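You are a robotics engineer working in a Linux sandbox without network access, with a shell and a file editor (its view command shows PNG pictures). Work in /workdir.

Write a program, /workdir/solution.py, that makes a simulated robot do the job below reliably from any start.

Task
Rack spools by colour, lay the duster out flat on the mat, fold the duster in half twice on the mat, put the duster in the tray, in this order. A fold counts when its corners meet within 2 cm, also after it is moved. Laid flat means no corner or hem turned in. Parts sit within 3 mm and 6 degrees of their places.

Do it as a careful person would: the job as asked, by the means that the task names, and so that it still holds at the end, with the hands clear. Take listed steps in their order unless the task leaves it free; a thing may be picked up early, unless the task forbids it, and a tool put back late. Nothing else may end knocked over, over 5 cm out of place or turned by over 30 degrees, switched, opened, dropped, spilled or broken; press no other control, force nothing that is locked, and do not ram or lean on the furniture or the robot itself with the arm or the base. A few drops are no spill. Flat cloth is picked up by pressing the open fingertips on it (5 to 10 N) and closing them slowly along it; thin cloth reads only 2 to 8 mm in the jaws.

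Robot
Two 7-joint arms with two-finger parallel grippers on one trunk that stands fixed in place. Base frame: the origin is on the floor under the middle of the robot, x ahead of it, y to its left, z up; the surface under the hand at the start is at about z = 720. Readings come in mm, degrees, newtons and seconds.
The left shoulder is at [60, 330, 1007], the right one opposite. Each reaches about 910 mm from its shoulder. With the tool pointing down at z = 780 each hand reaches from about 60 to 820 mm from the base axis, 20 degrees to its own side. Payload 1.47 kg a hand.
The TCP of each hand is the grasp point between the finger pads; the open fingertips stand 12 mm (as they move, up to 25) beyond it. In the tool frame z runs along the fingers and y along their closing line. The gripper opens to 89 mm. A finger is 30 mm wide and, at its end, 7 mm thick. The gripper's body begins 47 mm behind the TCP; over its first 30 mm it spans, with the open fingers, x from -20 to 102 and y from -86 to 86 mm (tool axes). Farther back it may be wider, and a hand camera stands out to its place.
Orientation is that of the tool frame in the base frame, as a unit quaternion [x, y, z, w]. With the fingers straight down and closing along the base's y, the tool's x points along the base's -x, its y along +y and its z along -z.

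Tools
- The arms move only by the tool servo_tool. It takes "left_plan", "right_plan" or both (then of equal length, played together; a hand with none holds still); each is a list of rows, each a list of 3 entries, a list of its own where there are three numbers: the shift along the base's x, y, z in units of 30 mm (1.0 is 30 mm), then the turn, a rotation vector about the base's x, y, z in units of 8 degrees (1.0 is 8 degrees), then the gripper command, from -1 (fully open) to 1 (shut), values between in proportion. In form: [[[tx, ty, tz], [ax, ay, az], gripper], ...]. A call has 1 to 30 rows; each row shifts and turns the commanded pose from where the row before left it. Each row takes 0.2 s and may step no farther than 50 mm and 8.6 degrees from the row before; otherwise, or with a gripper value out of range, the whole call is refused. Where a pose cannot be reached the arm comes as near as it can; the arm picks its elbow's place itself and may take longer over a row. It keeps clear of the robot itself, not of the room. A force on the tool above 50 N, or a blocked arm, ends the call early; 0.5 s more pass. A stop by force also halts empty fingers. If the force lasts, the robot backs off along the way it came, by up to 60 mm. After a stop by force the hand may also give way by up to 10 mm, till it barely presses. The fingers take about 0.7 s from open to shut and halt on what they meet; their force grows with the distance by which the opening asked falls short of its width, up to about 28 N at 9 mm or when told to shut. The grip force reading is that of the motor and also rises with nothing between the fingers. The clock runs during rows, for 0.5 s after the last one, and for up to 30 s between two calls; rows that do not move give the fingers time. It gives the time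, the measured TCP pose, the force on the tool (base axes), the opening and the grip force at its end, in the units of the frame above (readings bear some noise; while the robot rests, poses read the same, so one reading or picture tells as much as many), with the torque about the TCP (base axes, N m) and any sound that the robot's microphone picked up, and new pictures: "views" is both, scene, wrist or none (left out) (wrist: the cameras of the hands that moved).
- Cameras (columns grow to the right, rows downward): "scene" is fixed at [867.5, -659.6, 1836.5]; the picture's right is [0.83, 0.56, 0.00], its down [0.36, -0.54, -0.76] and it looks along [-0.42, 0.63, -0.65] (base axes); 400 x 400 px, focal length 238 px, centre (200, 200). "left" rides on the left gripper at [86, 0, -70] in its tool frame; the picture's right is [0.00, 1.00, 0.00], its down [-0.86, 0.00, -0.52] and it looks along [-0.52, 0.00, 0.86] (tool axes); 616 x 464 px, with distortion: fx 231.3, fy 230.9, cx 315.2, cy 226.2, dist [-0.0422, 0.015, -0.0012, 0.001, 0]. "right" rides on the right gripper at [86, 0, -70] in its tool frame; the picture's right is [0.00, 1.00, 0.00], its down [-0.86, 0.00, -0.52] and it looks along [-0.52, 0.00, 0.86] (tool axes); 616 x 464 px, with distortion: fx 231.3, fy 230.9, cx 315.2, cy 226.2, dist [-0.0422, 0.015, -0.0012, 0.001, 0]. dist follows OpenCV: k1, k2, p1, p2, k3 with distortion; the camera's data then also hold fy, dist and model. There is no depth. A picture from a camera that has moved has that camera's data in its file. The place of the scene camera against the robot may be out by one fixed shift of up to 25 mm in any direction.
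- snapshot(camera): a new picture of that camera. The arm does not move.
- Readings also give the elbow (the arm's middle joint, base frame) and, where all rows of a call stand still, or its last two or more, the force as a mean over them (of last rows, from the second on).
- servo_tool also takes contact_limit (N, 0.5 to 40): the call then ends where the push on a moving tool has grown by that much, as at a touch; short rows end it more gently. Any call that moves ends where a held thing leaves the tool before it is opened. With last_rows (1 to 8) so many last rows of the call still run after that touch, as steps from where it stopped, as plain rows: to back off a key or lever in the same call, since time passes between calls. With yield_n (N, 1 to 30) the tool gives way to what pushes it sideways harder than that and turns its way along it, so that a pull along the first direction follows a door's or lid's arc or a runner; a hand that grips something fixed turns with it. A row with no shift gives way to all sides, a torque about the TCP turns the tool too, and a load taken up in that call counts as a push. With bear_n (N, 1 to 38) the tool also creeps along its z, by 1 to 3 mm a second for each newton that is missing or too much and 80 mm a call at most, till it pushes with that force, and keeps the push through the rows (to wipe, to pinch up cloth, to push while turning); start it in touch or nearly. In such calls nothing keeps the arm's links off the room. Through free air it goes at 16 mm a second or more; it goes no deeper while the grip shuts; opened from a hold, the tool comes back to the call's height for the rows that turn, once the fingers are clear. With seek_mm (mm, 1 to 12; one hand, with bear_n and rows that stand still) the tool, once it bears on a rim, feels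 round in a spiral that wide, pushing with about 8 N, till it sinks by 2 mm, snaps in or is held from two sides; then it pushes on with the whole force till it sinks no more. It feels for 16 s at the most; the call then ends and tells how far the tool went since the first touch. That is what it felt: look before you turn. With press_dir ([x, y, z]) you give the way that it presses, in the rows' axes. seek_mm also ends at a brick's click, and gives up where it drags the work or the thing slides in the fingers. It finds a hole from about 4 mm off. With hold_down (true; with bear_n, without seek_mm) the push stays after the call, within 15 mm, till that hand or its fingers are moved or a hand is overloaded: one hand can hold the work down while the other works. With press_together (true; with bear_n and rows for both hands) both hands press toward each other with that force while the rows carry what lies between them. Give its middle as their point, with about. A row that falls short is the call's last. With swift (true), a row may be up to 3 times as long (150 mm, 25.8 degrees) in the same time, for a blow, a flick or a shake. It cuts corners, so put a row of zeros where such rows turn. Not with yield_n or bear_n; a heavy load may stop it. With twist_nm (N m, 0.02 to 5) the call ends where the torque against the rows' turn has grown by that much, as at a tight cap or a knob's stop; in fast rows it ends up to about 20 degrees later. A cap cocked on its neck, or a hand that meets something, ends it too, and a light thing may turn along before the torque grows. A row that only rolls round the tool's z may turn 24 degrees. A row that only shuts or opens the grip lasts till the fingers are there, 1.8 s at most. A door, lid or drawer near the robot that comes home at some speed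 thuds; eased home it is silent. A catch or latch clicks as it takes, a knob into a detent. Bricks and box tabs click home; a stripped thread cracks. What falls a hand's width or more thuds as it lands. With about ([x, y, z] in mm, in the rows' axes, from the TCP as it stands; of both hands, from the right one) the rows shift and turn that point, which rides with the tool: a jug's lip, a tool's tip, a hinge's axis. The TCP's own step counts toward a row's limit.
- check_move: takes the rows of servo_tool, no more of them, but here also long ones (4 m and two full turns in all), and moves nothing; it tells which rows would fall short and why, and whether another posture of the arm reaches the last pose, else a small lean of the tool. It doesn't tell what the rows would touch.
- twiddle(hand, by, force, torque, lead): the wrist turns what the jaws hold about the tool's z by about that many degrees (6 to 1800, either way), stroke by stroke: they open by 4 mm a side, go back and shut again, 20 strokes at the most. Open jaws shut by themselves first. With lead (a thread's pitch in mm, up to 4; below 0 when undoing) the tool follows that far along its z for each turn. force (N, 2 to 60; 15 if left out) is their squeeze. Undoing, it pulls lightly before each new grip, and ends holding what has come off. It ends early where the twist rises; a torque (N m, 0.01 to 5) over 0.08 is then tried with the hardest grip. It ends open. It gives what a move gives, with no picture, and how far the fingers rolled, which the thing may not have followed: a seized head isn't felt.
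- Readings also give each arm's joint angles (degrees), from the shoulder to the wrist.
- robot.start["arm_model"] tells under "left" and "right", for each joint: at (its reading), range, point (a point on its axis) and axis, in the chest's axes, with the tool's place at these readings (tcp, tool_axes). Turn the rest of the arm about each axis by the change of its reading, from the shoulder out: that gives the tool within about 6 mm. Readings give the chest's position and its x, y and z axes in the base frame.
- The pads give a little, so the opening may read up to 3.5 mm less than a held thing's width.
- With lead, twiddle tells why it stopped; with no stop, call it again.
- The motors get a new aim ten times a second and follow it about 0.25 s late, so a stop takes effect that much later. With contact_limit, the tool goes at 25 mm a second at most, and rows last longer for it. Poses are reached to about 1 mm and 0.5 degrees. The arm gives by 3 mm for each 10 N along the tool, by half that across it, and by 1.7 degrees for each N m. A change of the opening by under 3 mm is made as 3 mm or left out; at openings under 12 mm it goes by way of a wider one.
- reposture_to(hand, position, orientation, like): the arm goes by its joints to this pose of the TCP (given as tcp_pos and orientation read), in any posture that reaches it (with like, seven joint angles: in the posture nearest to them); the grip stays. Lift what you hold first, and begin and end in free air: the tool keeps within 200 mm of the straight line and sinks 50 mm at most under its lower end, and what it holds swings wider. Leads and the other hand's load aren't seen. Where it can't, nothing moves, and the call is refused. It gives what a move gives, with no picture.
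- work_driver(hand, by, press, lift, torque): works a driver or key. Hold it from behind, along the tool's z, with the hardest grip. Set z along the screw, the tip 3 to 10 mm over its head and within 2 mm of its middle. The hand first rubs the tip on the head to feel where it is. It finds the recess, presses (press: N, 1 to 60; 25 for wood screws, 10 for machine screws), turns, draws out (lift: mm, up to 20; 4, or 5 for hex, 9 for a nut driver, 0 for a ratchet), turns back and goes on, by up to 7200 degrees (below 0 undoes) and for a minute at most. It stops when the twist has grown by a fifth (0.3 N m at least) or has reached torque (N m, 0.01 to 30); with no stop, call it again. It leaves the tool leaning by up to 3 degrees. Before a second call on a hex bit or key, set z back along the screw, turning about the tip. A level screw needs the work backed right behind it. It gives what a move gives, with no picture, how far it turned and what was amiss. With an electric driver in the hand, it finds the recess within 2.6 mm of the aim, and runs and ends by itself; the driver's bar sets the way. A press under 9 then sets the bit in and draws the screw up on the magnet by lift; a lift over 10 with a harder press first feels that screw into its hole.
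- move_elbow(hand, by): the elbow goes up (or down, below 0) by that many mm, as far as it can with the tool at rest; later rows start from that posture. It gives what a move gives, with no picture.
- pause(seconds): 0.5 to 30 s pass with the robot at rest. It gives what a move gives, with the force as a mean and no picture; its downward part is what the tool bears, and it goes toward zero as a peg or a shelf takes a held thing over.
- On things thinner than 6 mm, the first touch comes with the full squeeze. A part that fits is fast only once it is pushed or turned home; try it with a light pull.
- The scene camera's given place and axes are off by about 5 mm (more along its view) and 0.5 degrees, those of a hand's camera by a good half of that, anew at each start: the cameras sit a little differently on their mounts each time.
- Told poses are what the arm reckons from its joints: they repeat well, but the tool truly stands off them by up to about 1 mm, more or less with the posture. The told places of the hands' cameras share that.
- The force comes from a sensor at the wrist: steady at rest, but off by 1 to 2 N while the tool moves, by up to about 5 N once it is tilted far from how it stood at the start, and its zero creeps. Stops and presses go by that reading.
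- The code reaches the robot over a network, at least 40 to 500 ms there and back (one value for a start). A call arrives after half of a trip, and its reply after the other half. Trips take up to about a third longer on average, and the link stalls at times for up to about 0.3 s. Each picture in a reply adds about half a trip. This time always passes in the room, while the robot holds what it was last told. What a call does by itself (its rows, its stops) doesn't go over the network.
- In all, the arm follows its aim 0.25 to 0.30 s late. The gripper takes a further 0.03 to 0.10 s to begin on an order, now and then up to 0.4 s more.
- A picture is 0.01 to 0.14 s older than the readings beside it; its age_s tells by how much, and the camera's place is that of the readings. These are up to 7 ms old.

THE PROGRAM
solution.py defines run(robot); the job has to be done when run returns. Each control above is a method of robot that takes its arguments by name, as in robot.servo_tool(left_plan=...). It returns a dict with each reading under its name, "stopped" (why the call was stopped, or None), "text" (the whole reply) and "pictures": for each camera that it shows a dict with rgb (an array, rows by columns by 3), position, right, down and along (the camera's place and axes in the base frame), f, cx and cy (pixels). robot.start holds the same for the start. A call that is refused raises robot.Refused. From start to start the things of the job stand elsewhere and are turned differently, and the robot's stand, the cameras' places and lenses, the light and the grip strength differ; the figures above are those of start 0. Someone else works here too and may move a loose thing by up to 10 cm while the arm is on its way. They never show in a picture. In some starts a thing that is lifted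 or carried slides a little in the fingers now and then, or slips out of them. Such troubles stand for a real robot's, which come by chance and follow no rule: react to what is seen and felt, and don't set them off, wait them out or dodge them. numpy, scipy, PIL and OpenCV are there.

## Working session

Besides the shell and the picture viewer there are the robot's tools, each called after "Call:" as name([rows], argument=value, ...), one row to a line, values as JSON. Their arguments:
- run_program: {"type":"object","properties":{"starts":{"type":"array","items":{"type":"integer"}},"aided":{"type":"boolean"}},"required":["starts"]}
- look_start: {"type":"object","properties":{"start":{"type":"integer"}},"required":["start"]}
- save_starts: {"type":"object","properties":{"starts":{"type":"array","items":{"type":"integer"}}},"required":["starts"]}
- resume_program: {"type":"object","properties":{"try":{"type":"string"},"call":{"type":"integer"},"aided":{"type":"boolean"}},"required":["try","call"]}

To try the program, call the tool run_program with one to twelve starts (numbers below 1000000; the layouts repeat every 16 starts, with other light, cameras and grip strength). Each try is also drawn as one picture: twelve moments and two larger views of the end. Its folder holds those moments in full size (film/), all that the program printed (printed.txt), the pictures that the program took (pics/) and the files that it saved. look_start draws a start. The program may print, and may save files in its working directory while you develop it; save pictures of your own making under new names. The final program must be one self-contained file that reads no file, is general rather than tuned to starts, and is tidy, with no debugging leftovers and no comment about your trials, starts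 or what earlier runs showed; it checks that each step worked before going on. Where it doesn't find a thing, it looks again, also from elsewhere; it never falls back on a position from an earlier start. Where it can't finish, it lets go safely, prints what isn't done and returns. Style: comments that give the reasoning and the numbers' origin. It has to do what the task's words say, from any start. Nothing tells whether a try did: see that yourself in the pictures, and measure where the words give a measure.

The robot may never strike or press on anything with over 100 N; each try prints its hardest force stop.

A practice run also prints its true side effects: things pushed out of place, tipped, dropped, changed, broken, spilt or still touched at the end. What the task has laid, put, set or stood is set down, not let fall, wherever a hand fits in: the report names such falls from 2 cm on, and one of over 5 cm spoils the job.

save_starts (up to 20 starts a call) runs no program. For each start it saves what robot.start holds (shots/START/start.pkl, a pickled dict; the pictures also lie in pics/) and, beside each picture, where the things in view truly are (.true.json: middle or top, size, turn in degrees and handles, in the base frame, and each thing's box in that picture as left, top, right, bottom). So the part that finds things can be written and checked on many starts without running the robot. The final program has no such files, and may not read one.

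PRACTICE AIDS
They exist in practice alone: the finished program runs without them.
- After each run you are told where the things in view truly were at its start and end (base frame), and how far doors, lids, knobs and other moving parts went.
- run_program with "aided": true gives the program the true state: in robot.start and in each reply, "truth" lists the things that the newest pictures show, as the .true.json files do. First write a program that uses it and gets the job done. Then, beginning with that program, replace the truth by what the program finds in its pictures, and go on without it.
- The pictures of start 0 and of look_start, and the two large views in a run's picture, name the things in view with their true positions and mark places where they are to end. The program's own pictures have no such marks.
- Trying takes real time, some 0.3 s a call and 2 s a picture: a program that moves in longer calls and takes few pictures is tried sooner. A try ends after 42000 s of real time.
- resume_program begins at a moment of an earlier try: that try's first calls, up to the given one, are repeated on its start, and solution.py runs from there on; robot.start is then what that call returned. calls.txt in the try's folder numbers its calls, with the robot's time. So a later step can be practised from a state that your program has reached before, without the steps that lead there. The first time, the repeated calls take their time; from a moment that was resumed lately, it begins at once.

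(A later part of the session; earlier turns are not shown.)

```bash
cd /workdir; python3 dev/sm.py 081; python3 dev/sm.py 072; cat dev/top.py; cat dev/off.py; nproc
```

```text
== 0:
  @10 .26 g2.1 len370 g2.8 span401 tri@38 adv59 g2.1 @61=.94/f24 p13 @67=.99/f10 p02 @73=.99/f8 p13 @79=1.0/f4 FLAT g2.4/2.4 F1@87 pk@94=32 g3.8 pk@106=15 DUSTER done pk@107=15 pk@112=14
== 1:
  @10 .31 g2.0 len377 g2.3 span396 tri@38 adv50 g2.0 @62=.93/f35 p13 @68=.99/f14 p02 @74=1.0/f15 p13 @80=1.0/f43 p02 @86=1.0/f42 p13 @92=1.0/f2 FLAT g2.7/0.0 !97 stopped in row 3 (right hand): the held thing left the t X(stopped in row 3 (right hand): h)
== 2:
  @9 .28 g2.6 len358 g2.6 span393 tri@37 adv58 g2.9 @60=.89/f69 p13 @66=1.0/f3 FLAT g2.6/2.6 F1@74 pk@81=29 g3.5 pk@93=29 DUSTER done pk@94=29 pk@99=29
== 3:
  @10 .24 g2.0 len383 g2.5 span399 tri@39 adv56 g2.0 @63=.96/f10 p13 @69=1.0/f7 p02 @75=1.0/f4 FLAT g2.5/2.5 F1@83 pk@90=20 g3.9 pk@102=15 DUSTER done pk@103=15 pk@108=15
== 5:
  @9 .31 g3.5 len365 g10.5 span386 tri@37 adv61 g2.8 @60=.87/f56 p13 @66=.87/f42 p03 @72=.96/f41 p13 @78=.91/f57 p02 @84=.94/f43 p13 @90=.93/f52 p02 @96=.96/f38 p13 @102=.94/f13 X(duster does not come flat)
== 6:
  @9 .27 g2.0 len344 g2.0 span398 tri@37 adv8 adv40 !51 stopped in row 2 (right hand): the force on the tool pas X(stopped in row 2 (right hand): f)
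== 8:
  @10 .29 g2.0 len334 g12.0 span340 X(hands do not hold two corners)
  @44 .47 g3.1 len330 g2.8 span357 tri@67 adv41 adv45 g3.1 @97=.65/f44 p13 @103=.71/f42 p02 @109=.75/f48 p13 @115=.72/f44 p02 @121=.74/f66 p13 @127=.88/f30 p02 @133=.92/f40 p13 @139=.98/f20 X(duster does not come flat)
== 9:
  @10 .33 g2.5 len359 g2.8 span395 tri@38 adv64 g1.9 @62=.94/f42 p13 @68=1.0/f2 FLAT g2.5/2.8 F1@76 !80 left hand out of reach, approached as far as the arm can X(out of reach)
== 10:
  @9 .27 g2.0 len342 g2.0 span399 tri@37 adv31 adv66 g2.0 @67=.88/f46 p13 @73=.96/f14 p03 @79=.93/f20 p13 @85=.92/f21 p02 @91=.95/f11 p03 @97=.95/f12 p13 @103=.96/f11 p02 @109=.96/f8 X(duster does not come flat)
== 11:
  @9 .3 g1.6 len335 g2.3 span394 tri@37 adv21 adv59 g2.3 !54 stopped in row 19 (left hand): the held thing left the t X(stopped in row 19 (left hand): h)
== 12:
  @10 .3 g1.9 len331 g2.7 span366 tri@38 adv45 adv47 g1.9 @68=.78/f48 p03 @74=.94/f14 p13 @80=1.0/f12 p02 @86=.99/f13 p13 @92=.99/f13 p02 @98=.99/f13 p13 @104=1.0/f14 p02 @110=1.0/f15 X(duster does not come flat)
== 14:
  @10 .27 g2.0 len323 g4.1 span335 X(hands do not hold two corners)
  @44 .51 g3.1 len252 g2.4 len278 g3.1 len305 !84 stopped in row 2 (right hand): the held thing left the t g2.0 span321 X(hands do not hold two corners)
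== 0:
  @10 .26 g2.1 len371 g2.1 span394 tri@38 adv31 adv47 g2.1 @67=.92/f34 p13 @73=1.0/f2 FLAT g2.4/3.1 F1@81 pk@88=11 g2.8 pk@99=17 DUSTER done
== 1:
  @10 .31 g2.0 len377 g2.7 span397 tri@38 adv57 g2.0 @62=.91/f39 p13 @68=.98/f27 p02 @74=.98/f27 p13 @80=.97/f30 p02 @86=.96/f27 p13 @92=.98/f23 p02 @98=.97/f18 p13 @104=.97/f19 X(duster does not come flat)
== 2:
  @9 .28 g2.6 len355 g2.6 span383 tri@37 adv47 adv52 g3.8 @66=.72/f78 p13 @72=.88/f52 p02 @78=.93/f44 p13 @84=.86/f47 p03 @90=.94/f33 p13 @96=.93/f12 p02 @102=.97/f11 p03 @108=.98/f13 X(duster does not come flat)
== 3:
  @10 .24 g2.5 len360 g2.8 span394 tri@39 adv57 g2.0 @63=.91/f46 p13 @69=1.0/f2 FLAT g2.5/2.5 F1@77 pk@84=12 g2.5 pk@95=17 DUSTER done
== 4:
  @10 .29 g2.0 len325 g13.3 span343 X(hands do not hold two corners)
  @44 .48 g2.4 len333 g2.7 span370 tri@73 adv31 adv35 adv40 g2.0 @109=.65/f50 p13 @115=.78/f41 p02 @121=.82/f47 p13 @127=.89/f23 p02 @133=.9/f20 p13 @139=.95/f15 p13 @145=.95/f12 p02 @151=.96/f6 FLAT g2.0/8.0 F1@159 pk@166=83 g10.0 pk@176=87 X(duster is not folded in four)
== 5:
  @9 .31 g2.0 len379 g2.5 span389 tri@37 adv62 g2.5 @60=.87/f53 p13 @66=.88/f53 p13 @72=.98/f54 p02 @78=.99/f30 p13 @84=.99/f40 p13 @90=.97/f48 p02 @96=.99/f45 p13 @102=.99/f2 FLAT g2.5/2.5 F1@110 pk@117=25 g4.0 pk@128=17 DUSTER done
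== 6:
  @9 .27 g2.0 len355 g6.8 span371 tri@39 adv45 adv69 g1.6 @68=.89/f45 p13 @74=.89/f43 p13 @80=.89/f43 p13 @86=.85/f58 p02 @92=.92/f49 p13 @98=.85/f61 p02 @104=.88/f55 p13 @110=.87/f58 X(duster does not come flat)
== 7:
  @9 .31 g2.0 len355 g3.6 span381 tri@38 adv50 adv57 g3.6 @68=.83/f48 p13 @74=.98/f4 FLAT g2.3/2.3 F1@82 pk@89=12 g6.3 pk@100=19 DUSTER done
== 8:
  @10 .29 g2.0 len381 g2.5 span397 tri@38 adv61 g2.0 @62=.88/f49 p13 @68=.99/f3 FLAT g2.0/2.5 F1@76 pk@83=11 g6.7 pk@94=26 DUSTER done
== 10:
  @9 .27 g1.6 len348 g2.8 span373 tri@37 adv45 adv76 g2.4 @67=.9/f53 p13 @73=.99/f4 FLAT g2.4/2.4 F1@81 pk@89=46 X(duster does not go into tray)
== 13:
  @10 .29 g1.9 len366 g2.7 span390 tri@38 adv56 g1.9 @61=.87/f70 p13 @67=.88/f39 p13 @73=.99/f4 FLAT g2.4/2.4 F1@81 pk@88=16 g3.2 pk@99=17 DUSTER done
== 14:
  @10 .27 g2.0 len377 g9.9 span399 tri@38 adv45 adv81 g2.4 @67=.91/f51 p13 @73=.94/f35 p02 @79=.96/f27 p13 @85=.98/f16 p02 @91=.99/f15 p13 @97=1.0/f4 p12 @103=1.0/f3 p02 @109=1.0/f3 X(duster does not come flat)
exec(open('/workdir/dev/off.py').read())
# top.py cols scale files : top views around the mat
cols,sc=int(sys.argv[1]),float(sys.argv[2])
T=[]
for f in files(sys.argv[3:]):
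    v=load(f); d=tr(v,'duster'); m=mat_of(os.path.dirname(f))
    pl=Plan(m+V(0,25),(230,245),724,sc); im=pl.draw(v)[0]
    s=os.path.dirname(f).split('start')[-1]+' '+os.path.basename(f)[1:4]
    if d:
        d=d[0]
        for i,c in enumerate(d['own_corners']): mark(im,pl,v.on_plane(v.pixels(c),724)[0],txt=f'{i}')
        s+=f" {d['lies_open']} t{d['top_z']-723:.0f}"
    cv2.putText(im,s,(3,im.shape[0]-6),0,.45,(255,255,255),1)
    T.append(im)
show(T,cols)
import json,pickle,glob,os,sys
for f in ['a_core.py','b_see.py']+sorted(os.path.basename(x) for x in glob.glob('/workdir/src/[cde]_*.py')): exec(open('/workdir/src/'+f).read())
def say(*a,**k): pass
def log(*a): pass
def say_cloth(*a,**k): pass
def load(path):
    path=path[:-4] if path.endswith('.png') else path
    d=json.load(open(path+'.json')); d['rgb']=cv2.imread(path+'.png')[:,:,::-1].copy()
    m=d.get('mount',np.zeros(6)); lg=os.path.dirname(path)+'/log.txt'
    if os.path.exists(lg) and 'scene' not in path:
        c=[l for l in open(lg) if l.startswith('calibration')]
        if c: m=np.array(eval(c[0][12:c[0].index(']')+1])[:12]).reshape(2,6)[int('right' in path)]
    v=View(d,m); v.truth=d.get('truth'); v.d=d; return v
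def tr(v,name): return [t for t in (v.truth or []) if t['name']==name]
MATS=[(600,25),(550,-25),(650,-75),(500,-25),(500,25),(600,75),(550,225),(500,25),(600,25),(600,-25),(600,-125),(550,25),(600,-25),(550,75),(600,-75),(500,-25)]
def mat_of(run): return V(*MATS[int(run.rstrip('/').split('start')[-1].split('/')[0])%16])
def show(tiles,cols,name='a'):
    H=max(t.shape[0] for t in tiles); W=max(t.shape[1] for t in tiles); T=[]
    for t in tiles:
        if t.ndim==2: t=np.dstack([t]*3)
        c=np.zeros((H,W,3),np.uint8); c[:t.shape[0],:t.shape[1]]=t; T.append(c)
    while len(T)%cols: T.append(np.zeros((H,W,3),np.uint8))
    cv2.imwrite(f'/workdir/dev/v/{name}.png',np.vstack([np.hstack(T[i:i+cols]) for i in range(0,len(T),cols)])[:,:,::-1])
def mark(im,pl,p,col=(255,0,0),txt=None,r=3):
    c=tuple(int(round(x)) for x in pl.cell(p)); cv2.circle(im,c,r,col,1)
    if txt is not None: cv2.putText(im,str(txt),(c[0]+4,c[1]-3),0,.4,col,1)
def files(args):
    """run_start:call[l|r],call.. -> newest picture at or before that call"""
    out=[]
    for a in args:
        if ':' not in a: out.append(a); continue
        r,cs=a.split(':'); r='/workdir/runs/'+r.replace('s','_start')
        for c in cs.split(','):
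            cam={'r':'right','l':'left','s':'scene'}.get(c[-1],'left'); n=int(c.rstrip('lrs'))
            out.append([f for f in sorted(glob.glob(f'{r}/p*_{cam}.png')) if int(os.path.basename(f)[1:4])<=n][-1])
    return out
2
```

```bash
cd /workdir && python3 dev/km.py 072s0:88,99 072s3:84,95 072s5:117,128 072s7:89,100 072s8:83,94 072s13:88,99 072s10:89 081s0:94,106,112 081s2:81,93,99 081s3:90,102,108; diff dev/c_cloth_072.py dev/c_cloth_081.py | grep -n radius; grep -h "width" runs/072_start*/log.txt runs/081_start*/log.txt
```

```text
072s0:088 11 | step  6.1% @ 2 chord 137.9 true [9 8 0 7] | step  1.5% @31 chord 148.7 true [0 2 3 6]
072s0:099 17 | step  8.1% @14 chord 140.6 true [16 12  0  3] | step  1.5% @34 chord 150.9 true [0 7 3 5]
072s3:084 12 | step  0.9% @18 chord 136.5 true [3 9 0 7] | step  1.4% @31 chord 149.1 true [2 3 2 0]
072s3:095 17 | step  4.0% @14 chord 138.6 true [13  9  0  3] | step  7.9% @ 2 chord 148.3 true [2 4 1 0]
072s5:117 25 | step  1.8% @36 chord 134.0 true [ 4 25  0  6] | step  2.2% @28 chord 145.4 true [0 3 0 0]
072s5:128 17 | step  9.5% @16 chord 136.1 true [14 15  0  5] | step  1.8% @15 chord 146.9 true [1 3 0 0]
072s7:089 12 | step  4.3% @ 2 chord 134.1 true [2 4 0 1] | step  3.2% @ 2 chord 149.3 true [3 6 5 0]
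072s7:100 19 | step  6.4% @ 8 chord 140.3 true [3 0 1 4] | step  8.3% @17 chord 156.1 true [16 19  9  0]
072s8:083 11 | step  2.8% @ 2 chord 136.0 true [5 8 0 4] | step  1.5% @30 chord 147.6 true [0 5 5 5]
072s8:094 26 | step  3.0% @23 chord 147.5 true [24 19  0  1] | step  1.7% @ 2 chord 148.6 true [0 7 3 3]
072s13:088 16 | step  2.1% @ 2 chord 136.9 true [ 6  8  0 10] | step  1.1% @30 chord 146.0 true [1 7 4 0]
072s13:099 17 | step  3.6% @15 chord 141.7 true [13  7  0  7] | step  1.4% @ 5 chord 145.3 true [1 8 3 0]
072s10:089 46 | step 20.4% @ 2 chord 150.0 true [ 8 15  0 24] | step  1.0% @ 4 chord 152.8 true [ 0  4 40 11]
081s0:094 32 | step  0.8% @24 chord 141.5 true [ 0  6 14 26] | step  4.9% @ 2 chord 149.1 true [ 4  5  0 13]
081s0:106 15 | step  3.2% @ 8 chord 142.7 true [ 8  0  7 11] | step 10.2% @ 5 chord 150.8 true [7 9 0 2]
081s0:112 14 | step  2.6% @10 chord 143.1 true [ 8  0  7 11] | step 10.3% @ 5 chord 150.5 true [7 9 0 2]
081s2:081 29 | step  0.8% @33 chord 142.0 true [ 0 17 15 27] | step  0.8% @28 chord 148.0 true [ 0 23  1  6]
081s2:093 29 | step  3.6% @ 4 chord 145.0 true [ 5  0 15 27] | step 13.2% @ 4 chord 148.8 true [ 6 11  8  0]
081s2:099 29 | step  2.4% @ 2 chord 146.3 true [ 5  0 16 27] | step 11.6% @ 4 chord 149.9 true [ 5 10  8  0]
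081s3:090 20 | step  0.8% @32 chord 136.9 true [ 0 13  9 19] | step  1.2% @27 chord 147.2 true [1 1 1 0]
081s3:102 15 | step  1.3% @22 chord 141.9 true [ 0  3  5 11] | step 10.8% @ 4 chord 151.1 true [8 9 2 0]
081s3:108 15 | step  1.1% @34 chord 142.4 true [ 0  3  6 12] | step  6.5% @ 4 chord 150.6 true [7 8 2 0]
39:<         radius = (grip - (left + right) / 2) @ v + 1
41:>         radius = (grip - (left + right) / 2) @ v + 5
[81 t=223] width 271 depth 153 right 151
[81 t=221] width 266 depth 152 right 147
[81 t=227] width 265 depth 148 right 147
[77 t=207] width 272 depth 150 right 145
[159 t=414] width 260 depth 139 right 120
[110 t=267] width 268 depth 149 right 146
[82 t=210] width 269 depth 147 right 143
[76 t=212] width 272 depth 151 right 149
[87 t=242] width 267 depth 153 right 151
[74 t=215] width 262 depth 153 right 150
[83 t=218] width 269 depth 151 right 146
[76 t=217] width 269 depth 151 right 150
```

```bash
cd /workdir && tail -n 8 runs/081_start11/log.txt | cut -c1-420; echo; tail -n 7 runs/081_start9/log.txt | cut -c1-420; echo; grep -h "out of reach" runs/0[678]*/log.txt | cut -c1-300; tail -n 8 runs/081_start11/calls.txt | cut -c1-250
```

```text
[43 t=129] drawn area 36.3 open 0.48 top 750 [[403,250,726],[605,70,728],[437,-139,731],[588,68,724]]
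[43 t=129] advance 21
[47 t=137] drag | r [522, 132, 749] y0 l-0,0 F[-1.4, -0.9, 3.3] g0.0
[49 t=140] drawn area 35.6 open 0.47 top 760 [[404,249,729],[630,105,728],[481,-108,724],[588,68,723]]
[49 t=140] advance 59
[53 t=155] pinch w48 | r [590, 100, 749] y-256 l-0,0 F[0.3, 0.4, 7.2] g2.3
   ! 54 stopped in row 19 (left hand): the held thing left the tool; the commanded pose is now the measured one
[54 t=160] TROUBLE stopped in row 19 (left hand): the held thing left the tool; the commanded pose is now the measured one | l [488, 172, 1070] y217 l60,-3 F[-0.3, 0.0, -0.3] g0.0 | r [496, -63, 1041] y-265 l2,45 F[-0.6, 0.2, -0.8] g2.3

[68 t=188] sides [290. 269. 287. 275.] gaps [2. 2. 1. 2.] dents [2. 1. 2. 1.] off [-13.   2.] fault 2.2
[68 t=188] FLAT
[72 t=203] pinch w56 | l [606, 113, 750] y93 l0,0 F[0.1, 0.3, 6.2] g2.5 | r [625, -128, 749] y-267 l0,0 F[-0.8, -0.2, 7.1] g2.8
[76 t=217] fold 1 area 40.3 open 0.49 top 746 [[465,146,724],[463,146,726],[464,-131,724],[466,-128,724]]
[76 t=217] width 269 depth 151 right 150
   ! 80 left hand out of reach, approached as far as the arm can: row 5 (row 5: the arm is stretched; short by 7.0 mm and 0.0 degrees)
[80 t=231] TROUBLE out of reach | l [626, -123, 757] y270 l-0,-0 F[0.7, 0.0, 0.0] g29.4 | r [480, -426, 1000] y-90 l-0,0 F[0.0, -0.3, 0.1] g88.3

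   ! 185 right hand out of reach, approached as far as the arm can: row 3 (row 3: joint 1 at its end (1 is at the shoulder); short by 40.0 mm and 0.0 degrees)
[185 t=504] TROUBLE out of reach | l [418, 292, 754] y270 l0,0 F[-0.3, -0.3, -0.4] g2.4 | r [470, 105, 872] y0 l0,-0 F[1.1, 0.3, -0.2] g0.0
   ! 188 right hand out of reach, approached as far as the arm can: row 4 (row 4: joint 1 at its end (1 is at the shoulder); short by 12.0 mm and 0.0 degrees)
   ! 245 right hand out of reach, approached as far as the arm can: row 4 (row 4: joint 1 at its end (1 is at the shoulder); short by 1.0 mm and 0.0 degrees)
[245 t=677] TROUBLE out of reach | l [418, 299, 754] y270 l-0,0 F[0.1, -0.1, -0.6] g1.6 | r [477, 107, 749] y0 l0,0 F[-0.4, 1.0, 2.9] g0.0
   ! 249 right hand out of reach, approached as far as the arm can: row 1 (row 1: joint 1 at its end (1 is at the shoulder); short by 12.0 mm and 0.0 degrees)
   ! 278 right hand out of reach, approached as far as the arm can: row 6 (row 6: joint 1 at its end (1 is at the shoulder); short by 1.0 mm and 0.0 degrees)
[278 t=768] TROUBLE out of reach | l [418, 285, 755] y270 l0,0 F[0.0, -0.6, -0.1] g1.9 | r [486, 105, 749] y0 l-0,0 F[-0.4, -0.2, 3.2] g0.0
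   ! 282 right hand out of reach, approached as far as the arm can: row 1 (row 1: joint 1 at its end (1 is at the shoulder); short by 24.0 mm and 0.0 degrees)
   ! 283 right hand out of reach, approached as far as the arm can: row 2 (row 2: joint 1 at its end (1 is at the shoulder); short by 9.0 mm and 0.0 degrees)
[283 t=776] TROUBLE out of reach | l [417, 285, 834] y270 l0,0 F[-0.2, -0.3, -0.5] g40.0 | r [488, 103, 826] y-0 l0,0 F[0.9, 0.6, -0.1] g40.0
   ! 340 right hand out of reach, approached as far as the arm can: row 10 (row 10: joint 1 at its end (1 is at the shoulder); short by 2.0 mm and 0.0 degrees)
[340 t=941] TROUBLE out of reach | l [418, 286, 755] y90 l-0,-0 F[0.1, -0.1, 0.4] g1.9 | r [491, 103, 749] y-0 l-0,0 F[-0.9, 0.7, 3.3] g0.0
   ! 344 right hand out of reach, approached as far as the arm can: row 1 (row 1: joint 1 at its end (1 is at the shoulder); short by 24.0 mm and 0.0 degrees)
   ! 345 left hand out of reach, approached as far as the arm can: row 2 (row 2: the arm would meet the other arm; short by 39.0 mm and 3.0 degrees)
   ! 16 left hand out of reach, approached as far as the arm can: row 1 (row 1: the arm is stretched; short by 93.0 mm and 0.0 degrees)
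   ! 17 left hand out of reach, approached as far as the arm can: row 1 (row 1: the arm is stretched; short by 85.0 mm and 0.0 degrees)
   ! 16 left hand out of reach, approached as far as the arm can: row 1 (row 1: the arm is stretched; short by 82.0 mm and 0.0 degrees)
   ! 16 left hand out of reach, approached as far as the arm can: row 1 (row 1: the arm is stretched; short by 82.0 mm and 0.0 degrees)
   ! 17 left hand out of reach, approached as far as the arm can: row 1 (row 1: the arm is stretched; short by 93.0 mm and 0.0 degrees)
   ! 17 left hand out of reach, approached as far as the arm can: row 1 (row 1: the arm is stretched; short by 90.0 mm and 0.0 degrees)
   ! 62 left hand out of reach, approached as far as the arm can: row 6 (row 6: the arm would meet the other arm; short by 16.0 mm and 1.0 degrees)
   ! 89 left hand out of reach, approached as far as the arm can: row 5 (row 5: the arm would meet the other arm; short by 16.0 mm and 1.0 degrees)
   ! 80 left hand out of reach, approached as far as the arm can: row 5 (row 5: the arm is stretched; short by 7.0 mm and 0.0 degrees)
[80 t=231] TROUBLE out of reach | l [626, -123, 757] y270 l-0,-0 F[0.7, 0.0, 0.0] g29.4 | r [480, -426, 1000] y-90 l-0,0 F[0.0, -0.3, 0.1] g88.3
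51 146.0 s servo_tool
52 148.1 s servo_tool
53 155.3 s servo_tool
54 160.0 s servo_tool
55 163.8 s servo_tool
56 166.0 s servo_tool
57 168.3 s servo_tool
58 169.3 s servo_tool
```

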